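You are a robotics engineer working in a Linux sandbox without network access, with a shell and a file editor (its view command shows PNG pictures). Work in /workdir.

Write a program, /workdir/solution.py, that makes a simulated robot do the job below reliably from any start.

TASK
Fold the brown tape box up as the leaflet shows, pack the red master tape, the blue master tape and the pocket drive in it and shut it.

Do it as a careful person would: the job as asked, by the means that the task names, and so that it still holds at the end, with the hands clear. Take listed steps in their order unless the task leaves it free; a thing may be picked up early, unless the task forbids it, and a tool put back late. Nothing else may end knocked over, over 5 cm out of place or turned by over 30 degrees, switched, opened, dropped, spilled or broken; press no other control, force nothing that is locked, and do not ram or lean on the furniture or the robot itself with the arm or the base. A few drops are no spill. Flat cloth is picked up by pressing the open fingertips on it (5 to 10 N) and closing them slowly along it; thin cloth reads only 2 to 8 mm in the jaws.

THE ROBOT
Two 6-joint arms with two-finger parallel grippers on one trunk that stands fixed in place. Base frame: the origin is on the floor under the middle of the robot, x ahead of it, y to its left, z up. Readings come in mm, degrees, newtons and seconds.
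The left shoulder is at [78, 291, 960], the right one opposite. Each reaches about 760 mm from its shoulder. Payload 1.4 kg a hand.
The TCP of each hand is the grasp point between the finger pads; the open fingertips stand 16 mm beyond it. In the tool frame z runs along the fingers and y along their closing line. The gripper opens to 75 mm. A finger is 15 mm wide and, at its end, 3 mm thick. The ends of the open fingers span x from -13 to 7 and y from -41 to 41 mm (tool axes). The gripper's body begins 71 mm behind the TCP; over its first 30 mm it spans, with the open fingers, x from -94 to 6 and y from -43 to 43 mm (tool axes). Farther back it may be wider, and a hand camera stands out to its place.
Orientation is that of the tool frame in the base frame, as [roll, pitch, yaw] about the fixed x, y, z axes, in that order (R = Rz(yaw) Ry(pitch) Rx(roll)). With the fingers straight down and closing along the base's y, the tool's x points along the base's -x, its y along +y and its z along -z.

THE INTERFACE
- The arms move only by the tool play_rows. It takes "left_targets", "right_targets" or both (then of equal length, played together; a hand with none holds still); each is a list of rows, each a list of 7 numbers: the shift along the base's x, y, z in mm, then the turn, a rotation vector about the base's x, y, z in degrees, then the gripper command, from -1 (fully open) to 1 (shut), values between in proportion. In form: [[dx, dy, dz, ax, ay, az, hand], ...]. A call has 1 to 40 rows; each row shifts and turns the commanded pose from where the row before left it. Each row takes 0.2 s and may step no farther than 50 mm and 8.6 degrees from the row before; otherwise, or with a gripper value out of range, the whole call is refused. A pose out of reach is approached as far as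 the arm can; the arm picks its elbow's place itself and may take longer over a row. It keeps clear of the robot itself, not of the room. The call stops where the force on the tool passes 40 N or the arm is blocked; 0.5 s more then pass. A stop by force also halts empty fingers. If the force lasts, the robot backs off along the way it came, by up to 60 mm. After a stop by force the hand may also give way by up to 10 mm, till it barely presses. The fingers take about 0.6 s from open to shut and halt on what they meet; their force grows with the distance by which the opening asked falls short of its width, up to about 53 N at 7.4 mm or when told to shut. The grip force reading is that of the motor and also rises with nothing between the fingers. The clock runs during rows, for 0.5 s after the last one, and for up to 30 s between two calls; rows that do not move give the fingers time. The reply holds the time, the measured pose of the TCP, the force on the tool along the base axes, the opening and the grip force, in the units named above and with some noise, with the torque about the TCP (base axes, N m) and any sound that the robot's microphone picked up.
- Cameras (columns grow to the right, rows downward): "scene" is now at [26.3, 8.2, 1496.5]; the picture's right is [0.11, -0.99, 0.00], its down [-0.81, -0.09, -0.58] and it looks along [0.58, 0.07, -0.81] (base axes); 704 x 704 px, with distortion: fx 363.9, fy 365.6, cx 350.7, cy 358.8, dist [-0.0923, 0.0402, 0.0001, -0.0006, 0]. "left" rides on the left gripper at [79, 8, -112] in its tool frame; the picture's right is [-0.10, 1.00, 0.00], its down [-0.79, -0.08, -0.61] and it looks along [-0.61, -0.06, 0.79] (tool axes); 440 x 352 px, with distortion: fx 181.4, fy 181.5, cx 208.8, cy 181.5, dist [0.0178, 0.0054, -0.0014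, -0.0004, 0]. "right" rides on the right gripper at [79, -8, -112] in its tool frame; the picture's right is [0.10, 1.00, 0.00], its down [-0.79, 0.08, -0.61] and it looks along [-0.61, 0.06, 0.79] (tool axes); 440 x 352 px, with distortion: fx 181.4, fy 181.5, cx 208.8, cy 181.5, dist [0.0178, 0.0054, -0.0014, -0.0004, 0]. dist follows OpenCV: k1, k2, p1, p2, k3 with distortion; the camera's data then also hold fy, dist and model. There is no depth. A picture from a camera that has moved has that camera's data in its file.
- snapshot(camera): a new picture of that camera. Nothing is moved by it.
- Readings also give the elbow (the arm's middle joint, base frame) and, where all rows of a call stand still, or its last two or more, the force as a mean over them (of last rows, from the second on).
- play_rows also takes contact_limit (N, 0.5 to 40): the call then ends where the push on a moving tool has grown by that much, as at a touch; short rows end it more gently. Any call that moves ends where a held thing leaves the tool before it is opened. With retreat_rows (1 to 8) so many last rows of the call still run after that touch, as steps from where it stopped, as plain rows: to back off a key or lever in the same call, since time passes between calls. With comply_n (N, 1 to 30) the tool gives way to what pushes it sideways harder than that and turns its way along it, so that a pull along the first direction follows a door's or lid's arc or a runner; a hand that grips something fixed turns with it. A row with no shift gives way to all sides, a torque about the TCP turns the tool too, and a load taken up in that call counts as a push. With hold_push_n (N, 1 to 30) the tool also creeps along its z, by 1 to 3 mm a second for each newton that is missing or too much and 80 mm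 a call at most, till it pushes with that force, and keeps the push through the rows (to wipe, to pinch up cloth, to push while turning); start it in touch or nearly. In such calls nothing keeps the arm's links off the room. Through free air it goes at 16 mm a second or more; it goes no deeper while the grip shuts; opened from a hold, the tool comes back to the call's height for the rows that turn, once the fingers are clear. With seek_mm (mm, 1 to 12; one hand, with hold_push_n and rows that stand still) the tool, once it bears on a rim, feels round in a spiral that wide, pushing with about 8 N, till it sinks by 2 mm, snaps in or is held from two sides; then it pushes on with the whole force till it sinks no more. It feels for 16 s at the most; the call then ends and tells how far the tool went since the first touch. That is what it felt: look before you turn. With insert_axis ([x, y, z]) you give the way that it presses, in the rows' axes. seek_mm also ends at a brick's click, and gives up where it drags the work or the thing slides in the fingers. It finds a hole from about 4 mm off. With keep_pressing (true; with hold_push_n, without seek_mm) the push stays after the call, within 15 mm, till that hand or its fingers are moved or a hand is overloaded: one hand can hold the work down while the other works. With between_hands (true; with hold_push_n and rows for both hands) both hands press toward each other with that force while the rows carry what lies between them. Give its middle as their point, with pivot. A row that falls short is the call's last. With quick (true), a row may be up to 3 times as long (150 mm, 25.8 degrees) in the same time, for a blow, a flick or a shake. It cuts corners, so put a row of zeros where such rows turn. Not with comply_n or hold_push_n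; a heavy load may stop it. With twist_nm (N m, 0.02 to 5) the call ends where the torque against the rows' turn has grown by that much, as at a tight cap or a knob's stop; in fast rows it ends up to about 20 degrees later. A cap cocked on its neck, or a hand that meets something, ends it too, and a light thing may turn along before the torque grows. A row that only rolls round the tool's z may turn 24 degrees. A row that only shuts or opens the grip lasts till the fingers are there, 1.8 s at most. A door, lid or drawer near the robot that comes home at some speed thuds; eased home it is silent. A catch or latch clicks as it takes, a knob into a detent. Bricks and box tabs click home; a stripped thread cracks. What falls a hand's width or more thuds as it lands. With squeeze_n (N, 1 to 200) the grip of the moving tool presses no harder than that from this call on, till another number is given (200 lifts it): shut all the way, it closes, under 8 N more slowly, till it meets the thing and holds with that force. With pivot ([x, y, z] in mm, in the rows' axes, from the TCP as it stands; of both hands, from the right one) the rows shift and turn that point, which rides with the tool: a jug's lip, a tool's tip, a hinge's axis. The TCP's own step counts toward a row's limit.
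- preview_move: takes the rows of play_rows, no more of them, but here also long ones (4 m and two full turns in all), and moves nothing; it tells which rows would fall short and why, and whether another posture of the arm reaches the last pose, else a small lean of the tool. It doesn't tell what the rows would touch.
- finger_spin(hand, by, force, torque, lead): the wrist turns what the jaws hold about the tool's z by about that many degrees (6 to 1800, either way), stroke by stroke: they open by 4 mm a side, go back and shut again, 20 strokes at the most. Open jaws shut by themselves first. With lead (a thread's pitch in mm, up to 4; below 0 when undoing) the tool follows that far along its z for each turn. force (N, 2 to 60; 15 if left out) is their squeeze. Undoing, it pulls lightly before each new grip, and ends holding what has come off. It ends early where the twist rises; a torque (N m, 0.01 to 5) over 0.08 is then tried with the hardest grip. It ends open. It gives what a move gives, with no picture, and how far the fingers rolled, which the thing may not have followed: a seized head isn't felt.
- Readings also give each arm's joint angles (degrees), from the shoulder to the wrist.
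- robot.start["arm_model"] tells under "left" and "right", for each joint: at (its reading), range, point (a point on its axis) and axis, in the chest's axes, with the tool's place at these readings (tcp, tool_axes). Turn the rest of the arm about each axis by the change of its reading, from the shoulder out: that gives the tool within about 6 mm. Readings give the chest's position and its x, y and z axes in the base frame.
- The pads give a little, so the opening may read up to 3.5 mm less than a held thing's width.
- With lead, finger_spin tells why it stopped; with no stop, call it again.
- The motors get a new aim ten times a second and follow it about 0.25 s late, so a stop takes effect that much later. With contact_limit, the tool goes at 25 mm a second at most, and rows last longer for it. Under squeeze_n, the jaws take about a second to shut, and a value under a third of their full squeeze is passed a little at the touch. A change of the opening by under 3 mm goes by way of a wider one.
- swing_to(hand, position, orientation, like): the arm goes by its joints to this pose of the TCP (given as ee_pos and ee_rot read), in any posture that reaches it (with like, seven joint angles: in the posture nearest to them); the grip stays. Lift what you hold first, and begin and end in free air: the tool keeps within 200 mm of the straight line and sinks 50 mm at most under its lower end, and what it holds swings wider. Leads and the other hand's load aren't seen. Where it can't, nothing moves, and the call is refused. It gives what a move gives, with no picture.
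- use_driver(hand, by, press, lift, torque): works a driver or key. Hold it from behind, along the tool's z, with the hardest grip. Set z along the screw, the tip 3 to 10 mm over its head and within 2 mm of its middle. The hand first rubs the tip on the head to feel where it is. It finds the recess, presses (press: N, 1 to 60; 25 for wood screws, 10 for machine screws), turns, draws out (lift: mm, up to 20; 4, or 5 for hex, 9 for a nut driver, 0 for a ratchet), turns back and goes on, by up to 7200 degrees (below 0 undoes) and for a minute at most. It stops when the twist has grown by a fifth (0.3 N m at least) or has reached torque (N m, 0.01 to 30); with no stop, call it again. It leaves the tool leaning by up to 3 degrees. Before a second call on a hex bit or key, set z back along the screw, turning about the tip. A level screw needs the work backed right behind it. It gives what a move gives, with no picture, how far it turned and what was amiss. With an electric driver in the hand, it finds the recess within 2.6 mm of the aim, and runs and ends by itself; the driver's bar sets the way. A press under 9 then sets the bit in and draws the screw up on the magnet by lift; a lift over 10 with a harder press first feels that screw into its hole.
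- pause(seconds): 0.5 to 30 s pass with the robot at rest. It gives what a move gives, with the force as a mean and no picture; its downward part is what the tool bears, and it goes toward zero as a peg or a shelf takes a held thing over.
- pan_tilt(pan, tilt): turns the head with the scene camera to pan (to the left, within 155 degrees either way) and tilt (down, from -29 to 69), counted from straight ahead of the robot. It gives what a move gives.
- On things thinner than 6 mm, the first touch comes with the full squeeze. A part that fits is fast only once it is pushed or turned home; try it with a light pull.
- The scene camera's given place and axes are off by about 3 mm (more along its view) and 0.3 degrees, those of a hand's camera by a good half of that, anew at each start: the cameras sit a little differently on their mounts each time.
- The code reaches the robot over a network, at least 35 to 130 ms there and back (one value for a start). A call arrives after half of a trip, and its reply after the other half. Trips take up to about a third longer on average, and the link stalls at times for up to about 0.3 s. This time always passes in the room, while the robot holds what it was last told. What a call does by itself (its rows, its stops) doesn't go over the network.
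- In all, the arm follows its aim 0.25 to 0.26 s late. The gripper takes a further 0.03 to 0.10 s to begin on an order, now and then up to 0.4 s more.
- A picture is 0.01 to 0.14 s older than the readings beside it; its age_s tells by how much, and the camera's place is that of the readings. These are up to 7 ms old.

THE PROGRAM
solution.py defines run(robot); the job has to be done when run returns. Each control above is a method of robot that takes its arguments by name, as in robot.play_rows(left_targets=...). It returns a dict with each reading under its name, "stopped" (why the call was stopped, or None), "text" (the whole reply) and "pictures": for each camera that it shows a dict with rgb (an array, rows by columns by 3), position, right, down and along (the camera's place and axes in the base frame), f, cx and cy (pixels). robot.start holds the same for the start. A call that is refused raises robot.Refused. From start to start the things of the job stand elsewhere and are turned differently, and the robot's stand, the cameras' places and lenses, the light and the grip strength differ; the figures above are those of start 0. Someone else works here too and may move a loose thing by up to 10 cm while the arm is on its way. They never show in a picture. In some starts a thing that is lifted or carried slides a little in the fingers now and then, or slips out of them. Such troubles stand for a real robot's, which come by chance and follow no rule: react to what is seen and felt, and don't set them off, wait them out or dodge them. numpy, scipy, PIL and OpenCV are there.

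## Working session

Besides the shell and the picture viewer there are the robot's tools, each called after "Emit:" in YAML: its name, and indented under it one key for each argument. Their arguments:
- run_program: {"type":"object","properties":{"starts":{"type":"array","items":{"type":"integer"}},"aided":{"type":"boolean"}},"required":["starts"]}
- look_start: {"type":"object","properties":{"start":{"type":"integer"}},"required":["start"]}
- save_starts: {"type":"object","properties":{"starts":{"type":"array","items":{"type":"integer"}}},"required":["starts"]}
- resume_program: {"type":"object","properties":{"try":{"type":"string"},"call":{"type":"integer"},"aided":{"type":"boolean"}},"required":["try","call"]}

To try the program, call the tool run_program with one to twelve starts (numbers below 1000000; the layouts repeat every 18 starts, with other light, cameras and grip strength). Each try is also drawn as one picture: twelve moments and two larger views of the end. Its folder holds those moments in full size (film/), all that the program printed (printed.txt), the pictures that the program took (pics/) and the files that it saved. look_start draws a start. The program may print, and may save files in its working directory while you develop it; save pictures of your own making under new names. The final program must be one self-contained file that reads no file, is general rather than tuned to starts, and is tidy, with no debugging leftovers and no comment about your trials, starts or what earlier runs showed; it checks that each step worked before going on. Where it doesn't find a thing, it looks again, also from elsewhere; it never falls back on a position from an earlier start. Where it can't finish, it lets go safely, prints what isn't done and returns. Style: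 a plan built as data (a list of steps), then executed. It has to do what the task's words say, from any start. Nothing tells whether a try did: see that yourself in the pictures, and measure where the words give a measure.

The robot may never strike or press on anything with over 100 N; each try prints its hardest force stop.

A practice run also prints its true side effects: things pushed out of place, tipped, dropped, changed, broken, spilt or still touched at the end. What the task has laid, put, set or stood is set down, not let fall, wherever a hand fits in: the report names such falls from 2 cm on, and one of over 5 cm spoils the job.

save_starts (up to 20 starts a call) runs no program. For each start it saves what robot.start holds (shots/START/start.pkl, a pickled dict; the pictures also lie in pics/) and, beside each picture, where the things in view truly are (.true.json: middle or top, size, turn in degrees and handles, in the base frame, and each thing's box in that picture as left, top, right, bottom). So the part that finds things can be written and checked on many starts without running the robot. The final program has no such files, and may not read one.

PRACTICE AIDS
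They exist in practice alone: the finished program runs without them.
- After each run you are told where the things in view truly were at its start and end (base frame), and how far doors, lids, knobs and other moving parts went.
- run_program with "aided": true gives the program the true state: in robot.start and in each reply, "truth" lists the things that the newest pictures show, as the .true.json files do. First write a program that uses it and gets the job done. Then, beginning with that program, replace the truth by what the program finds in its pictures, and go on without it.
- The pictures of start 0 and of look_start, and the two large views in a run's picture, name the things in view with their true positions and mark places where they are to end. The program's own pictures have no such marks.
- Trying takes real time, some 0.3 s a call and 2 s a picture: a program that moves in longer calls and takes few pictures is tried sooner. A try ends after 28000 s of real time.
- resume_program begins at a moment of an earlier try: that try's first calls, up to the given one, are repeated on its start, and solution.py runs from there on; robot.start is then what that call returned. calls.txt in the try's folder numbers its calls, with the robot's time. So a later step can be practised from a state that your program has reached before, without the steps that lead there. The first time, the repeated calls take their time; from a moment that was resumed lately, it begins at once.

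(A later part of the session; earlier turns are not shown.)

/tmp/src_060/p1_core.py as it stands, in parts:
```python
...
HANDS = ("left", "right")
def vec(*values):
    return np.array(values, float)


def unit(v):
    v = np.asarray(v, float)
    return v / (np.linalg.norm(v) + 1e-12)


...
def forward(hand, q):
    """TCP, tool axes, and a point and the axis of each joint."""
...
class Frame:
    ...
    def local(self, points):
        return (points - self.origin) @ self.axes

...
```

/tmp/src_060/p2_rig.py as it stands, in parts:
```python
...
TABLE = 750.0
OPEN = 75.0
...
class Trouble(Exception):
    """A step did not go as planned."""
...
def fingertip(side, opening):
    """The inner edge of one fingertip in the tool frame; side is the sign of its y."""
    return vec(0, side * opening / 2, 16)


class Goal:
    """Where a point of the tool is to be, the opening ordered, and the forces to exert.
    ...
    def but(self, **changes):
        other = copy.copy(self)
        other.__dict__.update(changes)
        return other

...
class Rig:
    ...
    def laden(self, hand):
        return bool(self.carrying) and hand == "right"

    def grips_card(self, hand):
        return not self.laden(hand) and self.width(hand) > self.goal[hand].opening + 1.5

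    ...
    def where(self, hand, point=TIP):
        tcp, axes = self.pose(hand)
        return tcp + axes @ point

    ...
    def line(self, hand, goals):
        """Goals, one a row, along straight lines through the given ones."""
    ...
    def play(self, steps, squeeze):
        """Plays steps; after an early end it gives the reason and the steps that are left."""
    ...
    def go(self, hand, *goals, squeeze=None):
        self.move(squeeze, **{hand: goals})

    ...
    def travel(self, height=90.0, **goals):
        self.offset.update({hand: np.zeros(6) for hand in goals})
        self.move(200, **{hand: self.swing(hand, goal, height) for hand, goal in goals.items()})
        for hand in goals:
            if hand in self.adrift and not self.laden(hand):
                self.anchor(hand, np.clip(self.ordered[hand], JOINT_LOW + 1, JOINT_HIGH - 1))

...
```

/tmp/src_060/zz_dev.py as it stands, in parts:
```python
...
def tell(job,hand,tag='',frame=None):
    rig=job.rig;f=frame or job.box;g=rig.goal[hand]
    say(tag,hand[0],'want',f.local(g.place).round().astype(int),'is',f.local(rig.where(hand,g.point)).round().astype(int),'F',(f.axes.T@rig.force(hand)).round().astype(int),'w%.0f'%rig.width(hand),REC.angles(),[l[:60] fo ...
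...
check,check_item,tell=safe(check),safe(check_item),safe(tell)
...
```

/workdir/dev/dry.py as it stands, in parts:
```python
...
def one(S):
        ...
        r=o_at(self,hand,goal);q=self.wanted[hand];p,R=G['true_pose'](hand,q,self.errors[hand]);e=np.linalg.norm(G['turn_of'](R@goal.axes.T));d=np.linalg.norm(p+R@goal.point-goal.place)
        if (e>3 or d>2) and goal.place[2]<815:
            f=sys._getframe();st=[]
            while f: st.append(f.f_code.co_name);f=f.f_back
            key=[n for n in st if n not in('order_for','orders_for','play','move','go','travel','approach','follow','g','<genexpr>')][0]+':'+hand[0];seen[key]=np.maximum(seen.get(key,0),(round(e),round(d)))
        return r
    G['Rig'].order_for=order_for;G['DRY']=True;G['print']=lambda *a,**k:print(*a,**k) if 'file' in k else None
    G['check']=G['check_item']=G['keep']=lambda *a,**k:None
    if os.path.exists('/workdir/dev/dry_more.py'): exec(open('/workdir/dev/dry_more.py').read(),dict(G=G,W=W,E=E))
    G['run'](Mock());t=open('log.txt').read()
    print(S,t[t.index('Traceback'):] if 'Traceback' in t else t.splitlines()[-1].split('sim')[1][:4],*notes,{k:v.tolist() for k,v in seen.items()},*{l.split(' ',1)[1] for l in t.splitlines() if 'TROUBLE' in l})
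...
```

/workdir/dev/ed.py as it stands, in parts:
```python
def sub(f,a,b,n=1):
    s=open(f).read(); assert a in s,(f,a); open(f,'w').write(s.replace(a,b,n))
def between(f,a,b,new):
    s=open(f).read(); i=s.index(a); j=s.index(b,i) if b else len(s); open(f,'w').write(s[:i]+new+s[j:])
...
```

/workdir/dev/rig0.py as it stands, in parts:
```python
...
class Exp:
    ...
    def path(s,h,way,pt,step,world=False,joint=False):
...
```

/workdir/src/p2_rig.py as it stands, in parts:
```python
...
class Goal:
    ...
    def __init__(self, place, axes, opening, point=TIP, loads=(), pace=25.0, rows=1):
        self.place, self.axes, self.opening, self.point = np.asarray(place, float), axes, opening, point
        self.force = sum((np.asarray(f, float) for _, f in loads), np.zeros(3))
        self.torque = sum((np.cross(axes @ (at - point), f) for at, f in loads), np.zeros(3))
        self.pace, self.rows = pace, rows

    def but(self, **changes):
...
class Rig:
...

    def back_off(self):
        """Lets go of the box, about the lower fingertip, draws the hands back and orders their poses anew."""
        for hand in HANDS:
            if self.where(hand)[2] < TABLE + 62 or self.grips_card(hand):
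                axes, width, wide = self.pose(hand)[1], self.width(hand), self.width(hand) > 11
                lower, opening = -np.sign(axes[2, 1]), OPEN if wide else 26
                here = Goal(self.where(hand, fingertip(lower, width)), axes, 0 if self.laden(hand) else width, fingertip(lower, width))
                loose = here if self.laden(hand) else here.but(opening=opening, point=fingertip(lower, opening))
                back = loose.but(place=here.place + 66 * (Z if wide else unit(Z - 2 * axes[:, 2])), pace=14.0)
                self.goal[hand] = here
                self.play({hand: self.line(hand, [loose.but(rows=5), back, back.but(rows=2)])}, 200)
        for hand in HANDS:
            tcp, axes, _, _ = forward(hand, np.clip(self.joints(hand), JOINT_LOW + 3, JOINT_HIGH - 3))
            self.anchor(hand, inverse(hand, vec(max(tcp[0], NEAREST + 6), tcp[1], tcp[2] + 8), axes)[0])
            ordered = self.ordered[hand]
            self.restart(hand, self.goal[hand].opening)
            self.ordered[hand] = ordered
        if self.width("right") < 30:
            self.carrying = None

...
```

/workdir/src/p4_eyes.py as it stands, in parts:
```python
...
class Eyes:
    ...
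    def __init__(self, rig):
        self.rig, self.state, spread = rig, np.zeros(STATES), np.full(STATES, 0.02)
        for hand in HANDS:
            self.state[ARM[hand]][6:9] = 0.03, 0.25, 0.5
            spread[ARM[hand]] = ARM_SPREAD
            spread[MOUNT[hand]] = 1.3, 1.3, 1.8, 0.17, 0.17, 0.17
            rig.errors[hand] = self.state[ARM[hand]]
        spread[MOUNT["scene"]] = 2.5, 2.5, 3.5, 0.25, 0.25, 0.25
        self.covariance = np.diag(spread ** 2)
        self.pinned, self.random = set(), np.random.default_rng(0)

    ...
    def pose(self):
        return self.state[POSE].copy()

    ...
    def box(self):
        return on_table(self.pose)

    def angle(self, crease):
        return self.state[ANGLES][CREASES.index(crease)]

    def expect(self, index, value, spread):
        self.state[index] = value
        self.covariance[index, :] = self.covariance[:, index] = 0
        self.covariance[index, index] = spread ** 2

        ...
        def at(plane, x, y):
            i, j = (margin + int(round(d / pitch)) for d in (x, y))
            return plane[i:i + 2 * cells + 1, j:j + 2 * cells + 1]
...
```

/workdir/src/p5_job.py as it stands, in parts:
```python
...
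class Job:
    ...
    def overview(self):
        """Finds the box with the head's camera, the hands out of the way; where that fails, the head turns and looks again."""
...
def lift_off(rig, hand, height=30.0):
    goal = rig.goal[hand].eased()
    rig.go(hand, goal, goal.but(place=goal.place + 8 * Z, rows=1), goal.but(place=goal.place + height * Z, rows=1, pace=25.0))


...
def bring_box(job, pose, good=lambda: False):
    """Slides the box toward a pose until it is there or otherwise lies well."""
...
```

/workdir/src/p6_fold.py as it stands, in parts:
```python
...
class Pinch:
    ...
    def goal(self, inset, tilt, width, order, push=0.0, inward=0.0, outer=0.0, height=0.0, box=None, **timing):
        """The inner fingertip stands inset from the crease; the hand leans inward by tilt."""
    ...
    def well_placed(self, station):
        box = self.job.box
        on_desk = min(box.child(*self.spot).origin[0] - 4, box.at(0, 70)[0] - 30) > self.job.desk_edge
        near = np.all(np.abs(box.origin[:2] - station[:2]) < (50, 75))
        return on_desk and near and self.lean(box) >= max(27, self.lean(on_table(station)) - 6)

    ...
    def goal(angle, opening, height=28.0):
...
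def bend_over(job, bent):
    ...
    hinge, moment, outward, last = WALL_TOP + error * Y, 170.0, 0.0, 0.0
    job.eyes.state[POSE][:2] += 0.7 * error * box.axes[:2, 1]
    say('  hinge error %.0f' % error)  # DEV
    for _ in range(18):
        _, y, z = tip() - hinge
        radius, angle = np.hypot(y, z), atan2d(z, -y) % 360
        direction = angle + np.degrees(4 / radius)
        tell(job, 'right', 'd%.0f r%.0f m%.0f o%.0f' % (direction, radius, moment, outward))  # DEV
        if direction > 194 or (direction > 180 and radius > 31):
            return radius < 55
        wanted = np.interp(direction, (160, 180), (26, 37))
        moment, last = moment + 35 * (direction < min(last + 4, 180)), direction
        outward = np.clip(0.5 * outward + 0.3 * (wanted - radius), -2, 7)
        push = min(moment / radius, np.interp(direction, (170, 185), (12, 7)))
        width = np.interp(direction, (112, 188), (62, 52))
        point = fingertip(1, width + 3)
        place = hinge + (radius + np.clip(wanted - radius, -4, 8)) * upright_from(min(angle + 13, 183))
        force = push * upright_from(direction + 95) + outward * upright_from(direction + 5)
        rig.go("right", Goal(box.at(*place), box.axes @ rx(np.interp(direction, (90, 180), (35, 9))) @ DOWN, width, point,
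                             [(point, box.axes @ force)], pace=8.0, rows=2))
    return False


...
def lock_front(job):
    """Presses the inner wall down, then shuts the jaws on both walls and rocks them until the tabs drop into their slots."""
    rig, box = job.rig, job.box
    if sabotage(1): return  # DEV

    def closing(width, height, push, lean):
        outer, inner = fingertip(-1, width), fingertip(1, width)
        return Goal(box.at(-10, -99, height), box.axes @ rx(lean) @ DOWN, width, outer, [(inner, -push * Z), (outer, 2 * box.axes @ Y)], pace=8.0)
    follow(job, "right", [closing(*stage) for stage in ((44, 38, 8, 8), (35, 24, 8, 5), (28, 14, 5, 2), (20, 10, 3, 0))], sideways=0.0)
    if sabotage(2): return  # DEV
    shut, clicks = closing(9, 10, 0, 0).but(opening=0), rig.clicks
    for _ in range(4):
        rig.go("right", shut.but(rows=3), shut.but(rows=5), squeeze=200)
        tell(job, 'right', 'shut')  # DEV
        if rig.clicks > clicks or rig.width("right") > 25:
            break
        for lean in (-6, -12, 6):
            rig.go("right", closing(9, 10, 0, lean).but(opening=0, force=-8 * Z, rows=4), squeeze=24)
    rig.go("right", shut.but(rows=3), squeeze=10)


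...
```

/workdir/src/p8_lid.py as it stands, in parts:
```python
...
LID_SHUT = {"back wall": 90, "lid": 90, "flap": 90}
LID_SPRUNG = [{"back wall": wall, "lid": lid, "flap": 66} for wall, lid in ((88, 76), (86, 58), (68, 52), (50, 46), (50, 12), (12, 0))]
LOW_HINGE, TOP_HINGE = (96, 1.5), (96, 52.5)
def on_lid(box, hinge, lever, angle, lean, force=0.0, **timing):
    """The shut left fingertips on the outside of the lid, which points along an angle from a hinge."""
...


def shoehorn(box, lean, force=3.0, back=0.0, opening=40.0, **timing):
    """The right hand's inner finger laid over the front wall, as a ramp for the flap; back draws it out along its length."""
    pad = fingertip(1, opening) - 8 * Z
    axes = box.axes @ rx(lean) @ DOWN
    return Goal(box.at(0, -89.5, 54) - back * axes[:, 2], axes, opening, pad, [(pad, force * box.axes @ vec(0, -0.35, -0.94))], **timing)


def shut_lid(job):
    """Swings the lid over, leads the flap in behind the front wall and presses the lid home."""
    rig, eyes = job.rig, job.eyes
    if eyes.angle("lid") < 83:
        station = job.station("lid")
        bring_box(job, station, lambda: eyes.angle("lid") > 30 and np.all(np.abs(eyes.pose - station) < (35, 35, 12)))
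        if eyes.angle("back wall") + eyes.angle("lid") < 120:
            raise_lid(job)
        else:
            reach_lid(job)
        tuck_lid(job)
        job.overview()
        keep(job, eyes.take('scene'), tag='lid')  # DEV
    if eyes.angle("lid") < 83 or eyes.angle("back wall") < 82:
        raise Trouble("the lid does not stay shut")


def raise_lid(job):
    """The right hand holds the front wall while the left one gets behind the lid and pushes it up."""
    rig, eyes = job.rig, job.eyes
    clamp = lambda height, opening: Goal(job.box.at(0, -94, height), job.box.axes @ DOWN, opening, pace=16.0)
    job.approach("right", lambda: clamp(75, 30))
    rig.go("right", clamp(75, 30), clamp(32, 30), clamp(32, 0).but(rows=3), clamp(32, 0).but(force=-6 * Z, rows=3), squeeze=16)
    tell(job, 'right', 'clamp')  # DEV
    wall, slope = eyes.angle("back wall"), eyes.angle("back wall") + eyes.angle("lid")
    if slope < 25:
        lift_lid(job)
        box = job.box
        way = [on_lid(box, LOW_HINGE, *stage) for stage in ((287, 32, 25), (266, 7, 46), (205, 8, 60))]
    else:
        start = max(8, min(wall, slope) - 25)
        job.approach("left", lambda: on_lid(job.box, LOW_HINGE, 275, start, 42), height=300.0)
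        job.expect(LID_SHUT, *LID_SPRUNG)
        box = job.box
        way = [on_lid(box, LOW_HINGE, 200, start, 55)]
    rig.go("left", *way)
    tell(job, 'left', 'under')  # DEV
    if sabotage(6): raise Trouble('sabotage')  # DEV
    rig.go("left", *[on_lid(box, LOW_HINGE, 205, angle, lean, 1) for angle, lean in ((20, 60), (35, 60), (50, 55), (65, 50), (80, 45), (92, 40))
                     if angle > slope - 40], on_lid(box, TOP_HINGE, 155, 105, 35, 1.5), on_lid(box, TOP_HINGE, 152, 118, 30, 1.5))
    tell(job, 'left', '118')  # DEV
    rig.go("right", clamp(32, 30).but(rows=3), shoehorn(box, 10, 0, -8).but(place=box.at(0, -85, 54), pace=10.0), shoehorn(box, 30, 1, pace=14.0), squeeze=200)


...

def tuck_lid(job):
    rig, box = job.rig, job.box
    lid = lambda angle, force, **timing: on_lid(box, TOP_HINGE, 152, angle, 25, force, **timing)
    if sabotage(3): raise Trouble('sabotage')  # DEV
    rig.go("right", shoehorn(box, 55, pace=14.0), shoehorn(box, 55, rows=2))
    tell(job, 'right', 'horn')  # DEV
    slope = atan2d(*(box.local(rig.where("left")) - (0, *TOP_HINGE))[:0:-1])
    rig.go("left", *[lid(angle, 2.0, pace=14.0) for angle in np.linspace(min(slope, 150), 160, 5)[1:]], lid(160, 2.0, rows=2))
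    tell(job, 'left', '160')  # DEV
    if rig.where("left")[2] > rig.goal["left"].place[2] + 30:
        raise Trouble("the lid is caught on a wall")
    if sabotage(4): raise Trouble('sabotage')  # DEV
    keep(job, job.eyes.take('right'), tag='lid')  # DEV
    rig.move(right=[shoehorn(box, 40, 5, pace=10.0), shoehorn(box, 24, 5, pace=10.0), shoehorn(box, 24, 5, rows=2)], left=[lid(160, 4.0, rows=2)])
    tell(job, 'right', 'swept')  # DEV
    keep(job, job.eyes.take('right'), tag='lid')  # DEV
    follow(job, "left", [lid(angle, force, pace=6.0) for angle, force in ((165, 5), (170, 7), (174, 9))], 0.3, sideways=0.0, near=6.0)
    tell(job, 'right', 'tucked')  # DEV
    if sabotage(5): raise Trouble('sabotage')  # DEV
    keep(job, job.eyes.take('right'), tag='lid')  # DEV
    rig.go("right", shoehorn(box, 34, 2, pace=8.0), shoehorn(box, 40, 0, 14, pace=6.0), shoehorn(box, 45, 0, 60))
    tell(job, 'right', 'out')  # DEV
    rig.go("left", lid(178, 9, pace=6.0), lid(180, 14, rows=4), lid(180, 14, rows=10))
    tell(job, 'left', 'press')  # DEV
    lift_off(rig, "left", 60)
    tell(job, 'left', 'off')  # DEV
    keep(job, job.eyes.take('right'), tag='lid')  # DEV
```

```bash
cd /workdir && cp -r src /tmp/src_062 && cat > /tmp/e3.py <<'EOF'
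import sys; sys.path.insert(0,'/workdir/dev')
from ed import *
sub(R,'''        self.pace, self.rows = pace, rows
''','''        self.pace, self.rows, self.under_card = pace, rows, False
''')
between(R,'    def back_off(self):','        for hand in HANDS:\n            tcp, axes, _, _ = forward(hand, np.clip(self.joints','''    def let_go(self, hand):
        """Opens the jaws about the lower fingertip and draws the hand back; a finger that lies under card is drawn straight out."""
        axes, width, under = self.pose(hand)[1], self.width(hand), self.goal[hand].under_card
        lower, opening = -np.sign(axes[2, 1]), OPEN if width > 11 else 26
        here = Goal(self.where(hand, fingertip(lower, width)), axes, 0 if self.laden(hand) else width, fingertip(lower, width))
        loose = here if self.laden(hand) or under else here.but(opening=opening, point=fingertip(lower, opening))
        way = -axes[:, 2] if under else Z if width > 11 else unit(Z - 2 * axes[:, 2])
        back = loose.but(place=here.place + 66 * way, pace=14.0)
        self.goal[hand] = here
        self.play({hand: self.line(hand, [loose.but(rows=5), back, back.but(rows=2)])}, 200)

    def back_off(self):
        """Takes the hands off the box and orders their poses anew."""
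        for hand in HANDS:
            if self.where(hand)[2] < TABLE + 62 or self.grips_card(hand):
                self.let_go(hand)
''')
sub(L,'''    return Goal(box.at(0, -89.5, 54) - back * axes[:, 2], axes, opening, pad, [(pad, force * box.axes @ vec(0, -0.35, -0.94))], **timing)''',
'''    push = force * box.axes @ vec(0, -0.35, -0.94)
    return Goal(box.at(0, -89.5, 54) - back * axes[:, 2], axes, 40, pad, [(pad, push)], **timing).but(under_card=True)''')
sub(L,'back=0.0, opening=40.0, **timing','back=0.0, **timing')
sub(L,'pad = fingertip(1, opening) - 8 * Z','pad = fingertip(1, 40) - 8 * Z')
between(L,'def shut_lid(job):','def raise_lid(job):','''def is_shut(job):
    return job.eyes.angle("lid") > 83 and job.eyes.angle("back wall") > 82


def shut_lid(job):
    """Swings the lid over, leads the flap in behind the front wall and presses the lid home."""
    eyes = job.eyes
    if is_shut(job):
        job.rig.travel(150.0, left=on_lid(job.box, TOP_HINGE, 152, 162, 25))
        job.expect(LID_SHUT, *LID_SPRUNG)
    else:
        station = job.station("lid")
        bring_box(job, station, lambda: eyes.angle("lid") > 30 and np.all(np.abs(eyes.pose - station) < (35, 35, 12)))
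        (raise_lid if eyes.angle("back wall") + eyes.angle("lid") < 120 else reach_lid)(job)
        tuck_lid(job)
    press_lid(job)
    job.overview()
    if not is_shut(job):
        raise Trouble("the lid does not stay shut")


''')
between(L,'''    rig.go("left", lid(178, 9, pace=6.0), lid(180, 14, rows=4)''',None,'''

def press_lid(job):
    lid = lambda angle, force, rows: on_lid(job.box, TOP_HINGE, 152, angle, 25, force, pace=6.0, rows=rows)
    job.rig.go("left", lid(178, 8, 6), lid(180, 14, 5), lid(180, 14, 10))
    tell(job, 'left', 'press')  # DEV
    gap = job.box.local(job.rig.where("left"))[2] - TOP_HINGE[1]
    lift_off(job.rig, "left", 60)
    if gap > 12:
        raise Trouble("the lid does not go home")
''')
sub(L,'def tuck_lid(job):\n','''def tuck_lid(job):
    """Lowers the flap on the right hand's finger, which then steepens and lets it slide in."""
''')
s=open(L).read(); s=''.join(l for l in s.splitlines(True) if "tag='lid'" not in l); open(L,'w').write(s)
sub(F,'''        near = np.all(np.abs(box.origin[:2] - station[:2]) < (50, 75))
''','''        turnable = max(self.job.eyes.angle(name) for name in ("far side", "near side")) > 70
        near = np.all(np.abs(self.job.eyes.pose - station) < (50, 75, 24 if turnable else 90))
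''')
sub(F,'''        if direction > 194 or (direction > 180 and radius > 31):
            return radius < 55
        wanted = np.interp(direction, (160, 180), (26, 37))''','''        if direction > 194 or (direction > 180 and radius > 29):
            return radius < 55
        wanted = np.interp(direction, (160, 180), (26, 35))''')
sub(F,'width = np.interp(direction, (112, 188), (62, 52))','width = np.interp(direction, (112, 172), (62, 43))')
sub(F,'np.interp(direction, (90, 180), (35, 9))','np.interp(direction, (90, 180), (35, 13))')
sub(F,'''                             [(point, box.axes @ force)], pace=8.0, rows=2))
    return False''','''                             [(point, box.axes @ force)], pace=8.0, rows=2))
    return last > 174''')
sub(F,'((44, 38, 8, 8), (35, 24, 8, 5), (28, 14, 5, 2), (20, 10, 3, 0))','((39, 38, 8, 9), (33, 24, 8, 5), (27, 14, 5, 2), (20, 10, 3, 0))')
EOF
python3 /tmp/e3.py && sed -n '/^def tuck_lid/,$p' src/p8_lid.py && dev/mk.sh 'OVERRIDE=0;GO_ON=False' && python3 dev/dry.py 0 11 2>&1 | tail -3 && dev/mk.sh 'OVERRIDE=0;GO_ON=False;STOP=6'
```

```text
def tuck_lid(job):
    """Lowers the flap on the right hand's finger, which then steepens and lets it slide in."""
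    rig, box = job.rig, job.box
    lid = lambda angle, force, **timing: on_lid(box, TOP_HINGE, 152, angle, 25, force, **timing)
    if sabotage(3): raise Trouble('sabotage')  # DEV
    rig.go("right", shoehorn(box, 55, pace=14.0), shoehorn(box, 55, rows=2))
    tell(job, 'right', 'horn')  # DEV
    slope = atan2d(*(box.local(rig.where("left")) - (0, *TOP_HINGE))[:0:-1])
    rig.go("left", *[lid(angle, 2.0, pace=14.0) for angle in np.linspace(min(slope, 150), 160, 5)[1:]], lid(160, 2.0, rows=2))
    tell(job, 'left', '160')  # DEV
    if rig.where("left")[2] > rig.goal["left"].place[2] + 30:
        raise Trouble("the lid is caught on a wall")
    if sabotage(4): raise Trouble('sabotage')  # DEV
    rig.move(right=[shoehorn(box, 40, 5, pace=10.0), shoehorn(box, 24, 5, pace=10.0), shoehorn(box, 24, 5, rows=2)], left=[lid(160, 4.0, rows=2)])
    tell(job, 'right', 'swept')  # DEV
    follow(job, "left", [lid(angle, force, pace=6.0) for angle, force in ((165, 5), (170, 7), (174, 9))], 0.3, sideways=0.0, near=6.0)
    tell(job, 'right', 'tucked')  # DEV
    if sabotage(5): raise Trouble('sabotage')  # DEV
    rig.go("right", shoehorn(box, 34, 2, pace=8.0), shoehorn(box, 40, 0, 14, pace=6.0), shoehorn(box, 45, 0, 60))
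    tell(job, 'right', 'out')  # DEV


def press_lid(job):
    lid = lambda angle, force, rows: on_lid(job.box, TOP_HINGE, 152, angle, 25, force, pace=6.0, rows=rows)
    job.rig.go("left", lid(178, 8, 6), lid(180, 14, 5), lid(180, 14, 10))
    tell(job, 'left', 'press')  # DEV
    gap = job.box.local(job.rig.where("left"))[2] - TOP_HINGE[1]
    lift_off(job.rig, "left", 60)
    if gap > 12:
        raise Trouble("the lid does not go home")
0  110 drag put drag drag drag put dragbox fS:53 nS:45 fW:53 nW:43 fl:53 put put put {'lock_front:r': [3, 0]}
11  103 put drag put dragbox fS:53 nS:45 fW:53 nW:43 fl:53 put put put {'lock_front:r': [4, 0]}
```

```bash
cd /workdir; ls; ls src dev; wc -l src/*; head -5 solution.py; grep -n "STOP\|OVERRIDE" solution.py | head; ls runs | tail -3
```

```text
__pycache__
dev
pics
runs
shots
solution.py
src
start0
tab.py
dev:
ba.py
blk.py
calls.py
cam.py
close.py
common.py
core.py
d1.py
dry.py
e1.py
e10.py
e11.py
e12.py
e2.py
e3.py
e4.py
e5.py
e6.py
e7.py
e8.py
e9.py
ed.py
exp_sweep.py
f1.py
f2.py
f3.py
f4.py
fitk.py
flatfit.py
full.py
hv.py
its.py
kin.py
lag.py
last.sh
left.py
lib.py
lib0.py
lib1.py
lifts.py
lockchk.py
mk.sh
model.py
mont.py
old_skills.py
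regress.py
replay.py
rig0.py
stic.py
t.py
tidy.py
wings.py
wt.py

src:
p1_core.py
p2_rig.py
p3_box.py
p4_eyes.py
p5_job.py
p6_fold.py
p7_items.py
p8_lid.py
p9_plan.py
zz_dev.py
   195 src/p1_core.py
   281 src/p2_rig.py
    92 src/p3_box.py
   451 src/p4_eyes.py
   193 src/p5_job.py
   444 src/p6_fold.py
   216 src/p7_items.py
   127 src/p8_lid.py
    54 src/p9_plan.py
    75 src/zz_dev.py
  2128 total
import contextlib
import copy
import itertools
import re

2096:AIMS=False;DRY=False;GO_ON=False;OVERRIDE=False;STOP=99
2104:        if OVERRIDE:
2106:                if abs(E.angle(n)-a)>6 and (n!=tag or OVERRIDE>1): E.folded(n,a,2.)
2107:            if OVERRIDE>1 and np.abs(d).max()>22: E.state[:3]-=d
2122:    REC=Rec(robot);del PLAN[STOP:]
2129:OVERRIDE=0;GO_ON=False;STOP=6
062_start160
062_start161
062_start162
```

```bash
cd /workdir; cat src/p1_core.py src/p2_rig.py
```

```text
import contextlib
import copy
import itertools
import re

import numpy as np
import cv2
from scipy.ndimage import map_coordinates
from scipy.spatial import ConvexHull
from scipy.spatial.transform import Rotation

X, Y, Z = np.eye(3)
HANDS = ("left", "right")


def vec(*values):
    return np.array(values, float)


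def unit(v):
    v = np.asarray(v, float)
    return v / (np.linalg.norm(v) + 1e-12)


def turn(rotvec):
    """Rotation matrix of a rotation vector in degrees."""
    return cv2.Rodrigues(np.radians(np.asarray(rotvec, float)))[0]


def turn_of(matrix):
    """Rotation vector, in degrees, of a rotation matrix."""
    return Rotation.from_matrix(matrix).as_rotvec(degrees=True)


def rx(a):
    return turn(X * a)


def ry(a):
    return turn(Y * a)


def rz(a):
    return turn(Z * a)


def sind(a):
    return np.sin(np.radians(a))


def cosd(a):
    return np.cos(np.radians(a))


def atan2d(y, x):
    return np.degrees(np.arctan2(y, x))


def wrap(a, period=360.0):
    return (a + period / 2) % period - period / 2


DOWN = np.diag([-1.0, 1.0, -1.0])


# ---------------------------------------------------------------- arm kinematics

SHOULDER_OUT, UPPER_ARM, FOREARM, ELBOW_BEND, WRIST = 20.0, 264.0, 252.2, 13.76, 74.0
TCP_FROM_WRIST = vec(44.0, 0, 166.3)
JOINT_LOW = vec(-100, -60, 24, -84.5, 6, -114.5)
JOINT_HIGH = vec(100, 112, 168, 84.5, 174, 114.5)


def side_of(hand):
    return 1.0 if hand == "left" else -1.0


def shoulder(hand):
    return vec(60, 300 * side_of(hand), 960)


def forward(hand, q):
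    """TCP, tool axes, and a point and the axis of each joint."""
    s = side_of(hand)
    plane = rz(-s * q[0])
    p2 = shoulder(hand) + plane @ X * SHOULDER_OUT
    along = lambda a: plane @ vec(sind(a), 0, cosd(a))
    p3 = p2 + UPPER_ARM * along(q[1])
    p4 = p3 + FOREARM * along(q[1] + q[2] - ELBOW_BEND)
    pitch = q[1] + q[2] + q[3]
    p5 = p4 + WRIST * along(pitch)
    wrist = plane @ ry(pitch)
    R = wrist @ rx(s * (90 - q[4])) @ rz(-s * q[5])
    axes = [-s * Z, plane @ Y, plane @ Y, plane @ Y, -s * wrist @ X, -s * R @ Z]
    return p5 + R @ TCP_FROM_WRIST, R, np.array([shoulder(hand), p2, p3, p4, p5, p5]), np.array(axes)


def inverse(hand, p, R):
    """Joint angles for a pose, and by how much (mm or degrees) the pose is beyond the limits."""
    s = side_of(hand)
    w = p - R @ TCP_FROM_WRIST - shoulder(hand)
    azimuth = atan2d(w[1], w[0])
    local = rz(-azimuth) @ R
    pitch = atan2d(local[0, 2], local[2, 2]) % 360
    lean = -np.degrees(np.arcsin(np.clip(local[1, 2], -1, 1)))
    roll = atan2d(local[1, 0], local[1, 1])
    r = np.hypot(w[0], w[1]) - SHOULDER_OUT - WRIST * sind(pitch)
    h = w[2] - WRIST * cosd(pitch)
    d = np.hypot(r, h)
    bend = np.degrees(np.arccos(np.clip((d * d - UPPER_ARM ** 2 - FOREARM ** 2) / (2 * UPPER_ARM * FOREARM), -1, 1)))
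    q2 = atan2d(r, h) - atan2d(FOREARM * sind(bend), UPPER_ARM + FOREARM * cosd(bend))
    q3 = bend + ELBOW_BEND
    q = vec(-s * azimuth, q2, q3, wrap(pitch - q2 - q3), 90 - s * lean, -s * roll)
    excess = max(np.max(JOINT_LOW - q), np.max(q - JOINT_HIGH)) + max(0.0, d - UPPER_ARM - FOREARM)
    return q, excess


def nearest_joints(hand, p, R, point):
    """Joint angles that put a point of the tool at p; its orientation gives way at the limits."""
    q, excess = inverse(hand, p - R @ point, R)
    if excess <= 0:
        return q
    q = np.clip(q, JOINT_LOW, JOINT_HIGH)
    for _ in range(25):
        tcp, now, at, axes = forward(hand, q)
        here = tcp + now @ point
        error = np.r_[p - here, 0.25 * turn_of(R @ now.T)]
        J = np.vstack([np.radians(np.cross(axes, here - at)).T, 0.25 * axes.T])
        free = np.ones(6, bool)
        for _ in range(3):
            step = np.linalg.solve((J * free).T @ (J * free) + 0.02 * np.eye(6), (J * free).T @ error)
            free &= ~(((q <= JOINT_LOW) & (step < 0)) | ((q >= JOINT_HIGH) & (step > 0)))
        step *= free * min(1.0, 10 / (np.abs(step).max() + 1e-9))
        q = np.clip(q + step, JOINT_LOW, JOINT_HIGH)
        if np.abs(step).max() < 0.02:
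            break
    return q


def weight_torques(hand, q):
    """Torque of the arm's own weight, in N m, about its three pitch joints."""
    tcp, R, at, axes = forward(hand, q)
    centres = np.array([(at[1] + at[2]) / 2, (at[2] + at[3]) / 2, at[4], tcp + R @ vec(-40, 0, -100)])
    weights = 9.81e-3 * vec(1.2, 0.9, 0.7, 0.9)
    outward = np.cross(axes[1], Z)
    return vec(*[weights[j:] @ ((centres[j:] - at[j + 1]) @ outward) for j in range(3)])


def bent(hand, q, errors):
    """True joint angles for read ones; errors holds six offsets and three compliances."""
    sag = np.zeros(6)
    sag[1:4] = errors[6:9] * weight_torques(hand, q)
    return q + errors[:6] + sag


def true_pose(hand, q, errors):
    tcp, R, _, _ = forward(hand, bent(hand, q, errors))
    return tcp + errors[9:12], R


def joints_for(hand, p, R, point, errors):
    """Read joint angles at which a point of the tool is truly at p."""
    q = np.clip(inverse(hand, p - R @ point, R)[0], JOINT_LOW, JOINT_HIGH)
    for _ in range(2):
        tcp, axes, _, _ = forward(hand, q)
        true_tcp, true_axes = true_pose(hand, q, errors)
        shift = true_tcp + true_axes @ point - tcp - axes @ point
        q = nearest_joints(hand, p - shift, axes @ true_axes.T @ R, point)
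    return q


class Frame:
    """An origin and axes in the base frame."""

    def __init__(self, origin, axes):
        self.origin, self.axes = np.asarray(origin, float), axes

    def at(self, x, y, z=0.0):
        return self.origin + self.axes @ vec(x, y, z)

    def local(self, points):
        return (points - self.origin) @ self.axes

    def world(self, points):
        return points @ self.axes.T + self.origin

    def seen_from(self, other):
        return Frame(other.local(self.origin), other.axes.T @ self.axes)

    def nudged(self, change):
        """Shifted and turned along its own axes."""
        return Frame(self.at(*change[:3]), self.axes @ turn(change[3:6]))

    def child(self, x, y, yaw):
        return Frame(self.at(x, y), self.axes @ rz(yaw))


# ---------------------------------------------------------------- moving the arms

TABLE = 750.0
OPEN = 75.0
TIP = vec(0, 0, 16)
COMPLIANCE = vec(0.72, 0.72, 0.72, 5.7, 5.7, 5.7)       # degrees per N m
STICTION = vec(0.22, 0.33, 0.33, 0.22, 0.28, 0.3)       # degrees that a joint trails its order
FARTHEST = 96.0                                         # mm that an order may lie beyond the hand
NEAREST = 239.0                                         # the least x to which a low hand is ordered
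PARKED = {"left": vec(190, 440, 990), "right": vec(190, -440, 990)}


class Trouble(Exception):
    """A step did not go as planned."""


class Stopped(Trouble):
    """A move ended early; the hands have let go and backed off."""


def fingertip(side, opening):
    """The inner edge of one fingertip in the tool frame; side is the sign of its y."""
    return vec(0, side * opening / 2, 16)


class Goal:
    """Where a point of the tool is to be, the opening ordered, and the forces to exert.

    The joints are soft, so a force is exerted by ordering them beyond the pose by what it bends them.
    loads lists pairs of a point of the tool and a force along the base axes.
    """

    def __init__(self, place, axes, opening, point=TIP, loads=(), pace=25.0, rows=1):
        self.place, self.axes, self.opening, self.point = np.asarray(place, float), axes, opening, point
        self.force = sum((np.asarray(f, float) for _, f in loads), np.zeros(3))
        self.torque = sum((np.cross(axes @ (at - point), f) for at, f in loads), np.zeros(3))
        self.pace, self.rows, self.under_card = pace, rows, False

    def but(self, **changes):
        other = copy.copy(self)
        other.__dict__.update(changes)
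        return other

    def about(self, point):
        """The same goal, told for another point of the tool."""
        shift = self.axes @ (point - self.point)
        return self.but(place=self.place + shift, point=point, torque=self.torque - np.cross(shift, self.force))

    def eased(self, rows=3):
        return self.but(force=np.zeros(3), torque=np.zeros(3), rows=rows)

    def toward(self, other, share):
        mixed = {name: getattr(self, name) + share * (getattr(other, name) - getattr(self, name))
                 for name in ("place", "opening", "point", "force", "torque")}
        return other.but(axes=turn(share * turn_of(other.axes @ self.axes.T)) @ self.axes, **mixed)


def bending(hand, q, goal):
    """By how much a goal's loads bend the joints at the angles q."""
    tcp, R, at, axes = forward(hand, q)
    bend = COMPLIANCE * (np.cross(axes, tcp + R @ goal.point - at) @ goal.force + axes @ goal.torque) / 1000
    return bend * min(1.0, FARTHEST / (np.linalg.norm(forward(hand, q + bend)[0] - tcp) + 1e-9))


def fits_rows(hand, start, end, count):
    """Whether the way between two sets of joint angles may be gone in so many rows."""
    poses = [forward(hand, q)[:2] for q in np.linspace(start, end, count + 1)]
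    return all(np.linalg.norm(b - a) < 48 and np.linalg.norm(turn_of(B @ A.T)) < 8.3 for (a, A), (b, B) in zip(poses, poses[1:]))


class Rig:
    """Moves the hands to true poses, given the errors of the arms' readings."""

    def __init__(self, robot):
        self.robot = robot
        self.reading, self.carrying, self.clicks, self.adrift = robot.start, None, 0, set()
        self.head_turns = itertools.cycle([vec(*robot.start["head pan, tilt"]) + way for way in ((-14, -4), (12, 3), (0, 0))])
        self.errors = {hand: np.zeros(12) for hand in HANDS}
        self.ordered, self.wanted, self.drift, self.offset, self.goal = {}, {}, {}, {}, {}
        for hand in HANDS:
            self.restart(hand, min(OPEN, self.width(hand)))

    def restart(self, hand, opening):
        """Takes the measured pose for the ordered one."""
        self.ordered[hand] = self.wanted[hand] = self.joints(hand)
        self.drift[hand], self.offset[hand] = np.zeros((2, 6))
        self.goal[hand] = Goal(self.where(hand), self.pose(hand)[1], opening)

    def joints(self, hand):
        return np.array(self.reading[hand + "_joint angles"])[[0, 1, 3, 4, 5, 6]]

    def width(self, hand):
        return self.reading[hand + "_grip_width"]

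    def laden(self, hand):
        return bool(self.carrying) and hand == "right"

    def grips_card(self, hand):
        return not self.laden(hand) and self.width(hand) > self.goal[hand].opening + 1.5

    def force(self, hand):
        return np.array(self.reading[hand + "_contact_force"])

    def pose(self, hand):
        return true_pose(hand, self.joints(hand), self.errors[hand])

    def where(self, hand, point=TIP):
        tcp, axes = self.pose(hand)
        return tcp + axes @ point

    def joints_at(self, hand, goal):
        return joints_for(hand, goal.place, goal.axes, goal.point, self.errors[hand])

    def reaches(self, hand, goal, elbow=0.0):
        """Whether the arm can take a goal's pose with room left in its joints, and more of it in the elbow."""
        q = self.joints_at(hand, goal)
        return bool(np.all(q > JOINT_LOW + 1) and np.all(q < JOINT_HIGH - 1) and q[2] > JOINT_LOW[2] + elbow)

    def exerts(self, hand, goal):
        """Whether the arm can also be ordered as far beyond a goal as its loads ask, clear of the robot's body."""
        q = self.joints_at(hand, goal)
        order = q + bending(hand, q, goal)
        return (self.reaches(hand, goal, 10) and bool(np.all(order > JOINT_LOW - 2) and np.all(order < JOINT_HIGH + 2))
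                and forward(hand, order)[0][0] > NEAREST)

    def order_for(self, hand, goal):
        """The joint angles to order for a goal, allowing for its loads and for friction."""
        q = self.joints_at(hand, goal)
        self.drift[hand] = np.clip(self.drift[hand] + (q - self.wanted[hand]) / 0.6, -1, 1)
        self.wanted[hand] = q
        order = q + bending(hand, q, goal) + STICTION * self.drift[hand] + self.offset[hand]
        return np.clip(order, JOINT_LOW - 0.3, JOINT_HIGH + 0.3)

    def line(self, hand, goals):
        """Goals, one a row, along straight lines through the given ones."""
        steps, last = [], self.goal[hand]
        for goal in goals:
            if np.abs(goal.point - last.point)[[0, 2]].max() > 0.1:
                last = last.about(goal.point)
            turned = np.linalg.norm(turn_of(goal.axes @ last.axes.T))
            moved = np.linalg.norm(goal.place - last.place)
            count = int(np.ceil(max(goal.rows, moved / goal.pace, turned / min(7.0, goal.pace / 2.5)) - 1e-6))
            steps += [last.toward(goal, i / count) for i in range(1, count + 1)]
            last = goal
        return steps

    def swing(self, hand, goal, height):
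        """Goals that rise to a height over the table, turn the wrist the way that it can, and sink to a goal."""
        start = self.goal[hand].eased(1).about(goal.point)
        ends = [g.but(place=vec(*g.place[:2], max(g.place[2], TABLE + height)), pace=40.0) for g in (start, goal)]
        first, last = (self.joints_at(hand, g) for g in ends)
        count = int(np.ceil(max(1, np.linalg.norm(ends[1].place - ends[0].place) / 40, np.abs(last - first)[3:].max() / 7)))
        across = [ends[0].toward(ends[1], i / count).but(
            axes=true_pose(hand, first + (last - first) * i / count, self.errors[hand])[1], pace=45.0, rows=1)
            for i in range(1, count + 1)]
        return ends[:1] * int(ends[0].place[2] > start.place[2] + 1) + across + [goal]

    def orders_for(self, steps):
        """For each row that takes the hands through their steps together: its step, and each hand's joint angles and opening."""
        rows = []
        for i in range(max(map(len, steps.values()))):
            before = dict(self.ordered)
            for hand in steps:
                self.goal[hand] = steps[hand][min(i, len(steps[hand]) - 1)]
                self.ordered[hand] = self.order_for(hand, self.goal[hand])
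            parts = next(count for count in itertools.count(1) if all(fits_rows(hand, before[hand], self.ordered[hand], count) for hand in steps))
            rows += [(i, {hand: (before[hand] + (self.ordered[hand] - before[hand]) * part / parts, self.goal[hand].opening)
                          for hand in steps}) for part in range(1, parts + 1)]
        return rows

    def play(self, steps, squeeze):
        """Plays steps; after an early end it gives the reason and the steps that are left."""
        poses = {hand: forward(hand, self.ordered[hand])[:2] for hand in steps}
        rows = self.orders_for(steps)
        for first in range(0, len(rows), 40):
            chunk, options = rows[first:first + 40], {} if squeeze is None else {"squeeze_n": squeeze}
            for _, orders in chunk:
                for hand, (q, opening) in orders.items():
                    (a, A), (b, B) = poses[hand], forward(hand, q)[:2]
                    grip, poses[hand] = np.clip(1 - 2 * opening / OPEN, -1, 1), (b, B)
                    options.setdefault(hand + "_targets", []).append(np.r_[b - a, turn_of(B @ A.T), grip].tolist())
            self.reading = self.robot.play_rows(**options)
            self.clicks += str(self.reading.get("heard")).count("click")
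            why = self.reading["stopped"] or next((text for key, text in self.reading.items() if "reach" in key and text), None)
            if why:
                self.adrift.update(HANDS)
                number = re.search(r"row (\d+)", str(why))
                step, orders = chunk[min(int(number[1]), len(chunk)) - 1 if number else 0]
                self.ordered.update({hand: self.joints(hand) for hand in HANDS} if self.reading["stopped"] else
                                    {hand: q for hand, (q, _) in orders.items()})
                return str(why), {hand: steps.get(hand, [])[step:] or [self.goal[hand]] for hand in HANDS}
        return None, None

    def move(self, squeeze=None, **ways):
        """Takes the hands through their lists of goals, together.

        A hand that presses on something is meant to be blocked. Card that leaves the jaws is no reason to stop;
        if it keeps doing so, it is barely touched, and the jaws give it room.
        """
        steps = {hand: self.line(hand, goals) for hand, goals in ways.items()}
        for again in range(6):
            why, steps = self.play(steps, squeeze)
            if not why:
                return
            pressing = any(np.linalg.norm(left[0].force) > 6.5 for left in steps.values())
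            say('  (%s)' % why[30:60].strip())  # DEV
            if "blocked" in why and pressing:
                if max(map(len, steps.values())) == 1:
                    return
            elif self.carrying or "left the tool" not in why:
                break
            elif again:
                hand = "left" if "left hand" in why else "right"
                steps[hand] = [goal.but(opening=goal.opening + 3.5 * (goal.opening > 6)) for goal in steps[hand]]
        self.back_off()
        raise Stopped("a move was stopped: " + why)

    def let_go(self, hand):
        """Opens the jaws about the lower fingertip and draws the hand back; a finger that lies under card is drawn straight out."""
        axes, width, under = self.pose(hand)[1], self.width(hand), self.goal[hand].under_card
        lower, opening = -np.sign(axes[2, 1]), OPEN if width > 11 else 26
        here = Goal(self.where(hand, fingertip(lower, width)), axes, 0 if self.laden(hand) else width, fingertip(lower, width))
        loose = here if self.laden(hand) or under else here.but(opening=opening, point=fingertip(lower, opening))
        way = -axes[:, 2] if under else Z if width > 11 else unit(Z - 2 * axes[:, 2])
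        back = loose.but(place=here.place + 66 * way, pace=14.0)
        self.goal[hand] = here
        self.play({hand: self.line(hand, [loose.but(rows=5), back, back.but(rows=2)])}, 200)

    def back_off(self):
        """Takes the hands off the box and orders their poses anew."""
        for hand in HANDS:
            if self.where(hand)[2] < TABLE + 62 or self.grips_card(hand):
                self.let_go(hand)
        for hand in HANDS:
            tcp, axes, _, _ = forward(hand, np.clip(self.joints(hand), JOINT_LOW + 3, JOINT_HIGH - 3))
            self.anchor(hand, inverse(hand, vec(max(tcp[0], NEAREST + 6), tcp[1], tcp[2] + 8), axes)[0])
            ordered = self.ordered[hand]
            self.restart(hand, self.goal[hand].opening)
            self.ordered[hand] = ordered
        if self.width("right") < 30:
            self.carrying = None

    def anchor(self, hand, q):
        """Orders joint angles outright: rows only shift the order, and an early end leaves that uncertain."""
        tcp, axes, _, _ = forward(hand, q)
        try:
            self.reading = self.robot.swing_to(hand=hand, position=tcp.tolist(), like=np.insert(q, 2, 0).tolist(),
                                               orientation=Rotation.from_matrix(axes).as_euler("xyz", degrees=True).tolist())
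        except self.robot.Refused:
            say('  anchor refused', hand)  # DEV
            return
        self.ordered[hand] = q
        self.adrift.discard(hand)

    def go(self, hand, *goals, squeeze=None):
        self.move(squeeze, **{hand: goals})

    def aim(self, hand, *goals, squeeze=None):
        """Goes through goals in free air, then adds to the coming orders what the joints trail by."""
        self.go(hand, *goals, squeeze=squeeze)
        say('  aim', hand[0], (self.goal[hand].place - self.where(hand, self.goal[hand].point)).round()) if AIMS else 0  # DEV
        self.offset[hand] = np.clip(self.offset[hand] + self.wanted[hand] - self.joints(hand), -1.2, 1.2)

    def travel(self, height=90.0, **goals):
        self.offset.update({hand: np.zeros(6) for hand in goals})
        self.move(200, **{hand: self.swing(hand, goal, height) for hand, goal in goals.items()})
        for hand in goals:
            if hand in self.adrift and not self.laden(hand):
                self.anchor(hand, np.clip(self.ordered[hand], JOINT_LOW + 1, JOINT_HIGH - 1))

    def wait(self, seconds):
        self.reading = self.robot.pause(seconds=seconds)

    def turn_head(self):
        pan, tilt = next(self.head_turns)
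        self.reading = self.robot.pan_tilt(pan=float(pan), tilt=float(min(tilt, 69)))

    def park(self, *hands):
        self.travel(130.0, **{hand: Goal(PARKED[hand], DOWN, 0 if self.laden(hand) else OPEN) for hand in hands})
```

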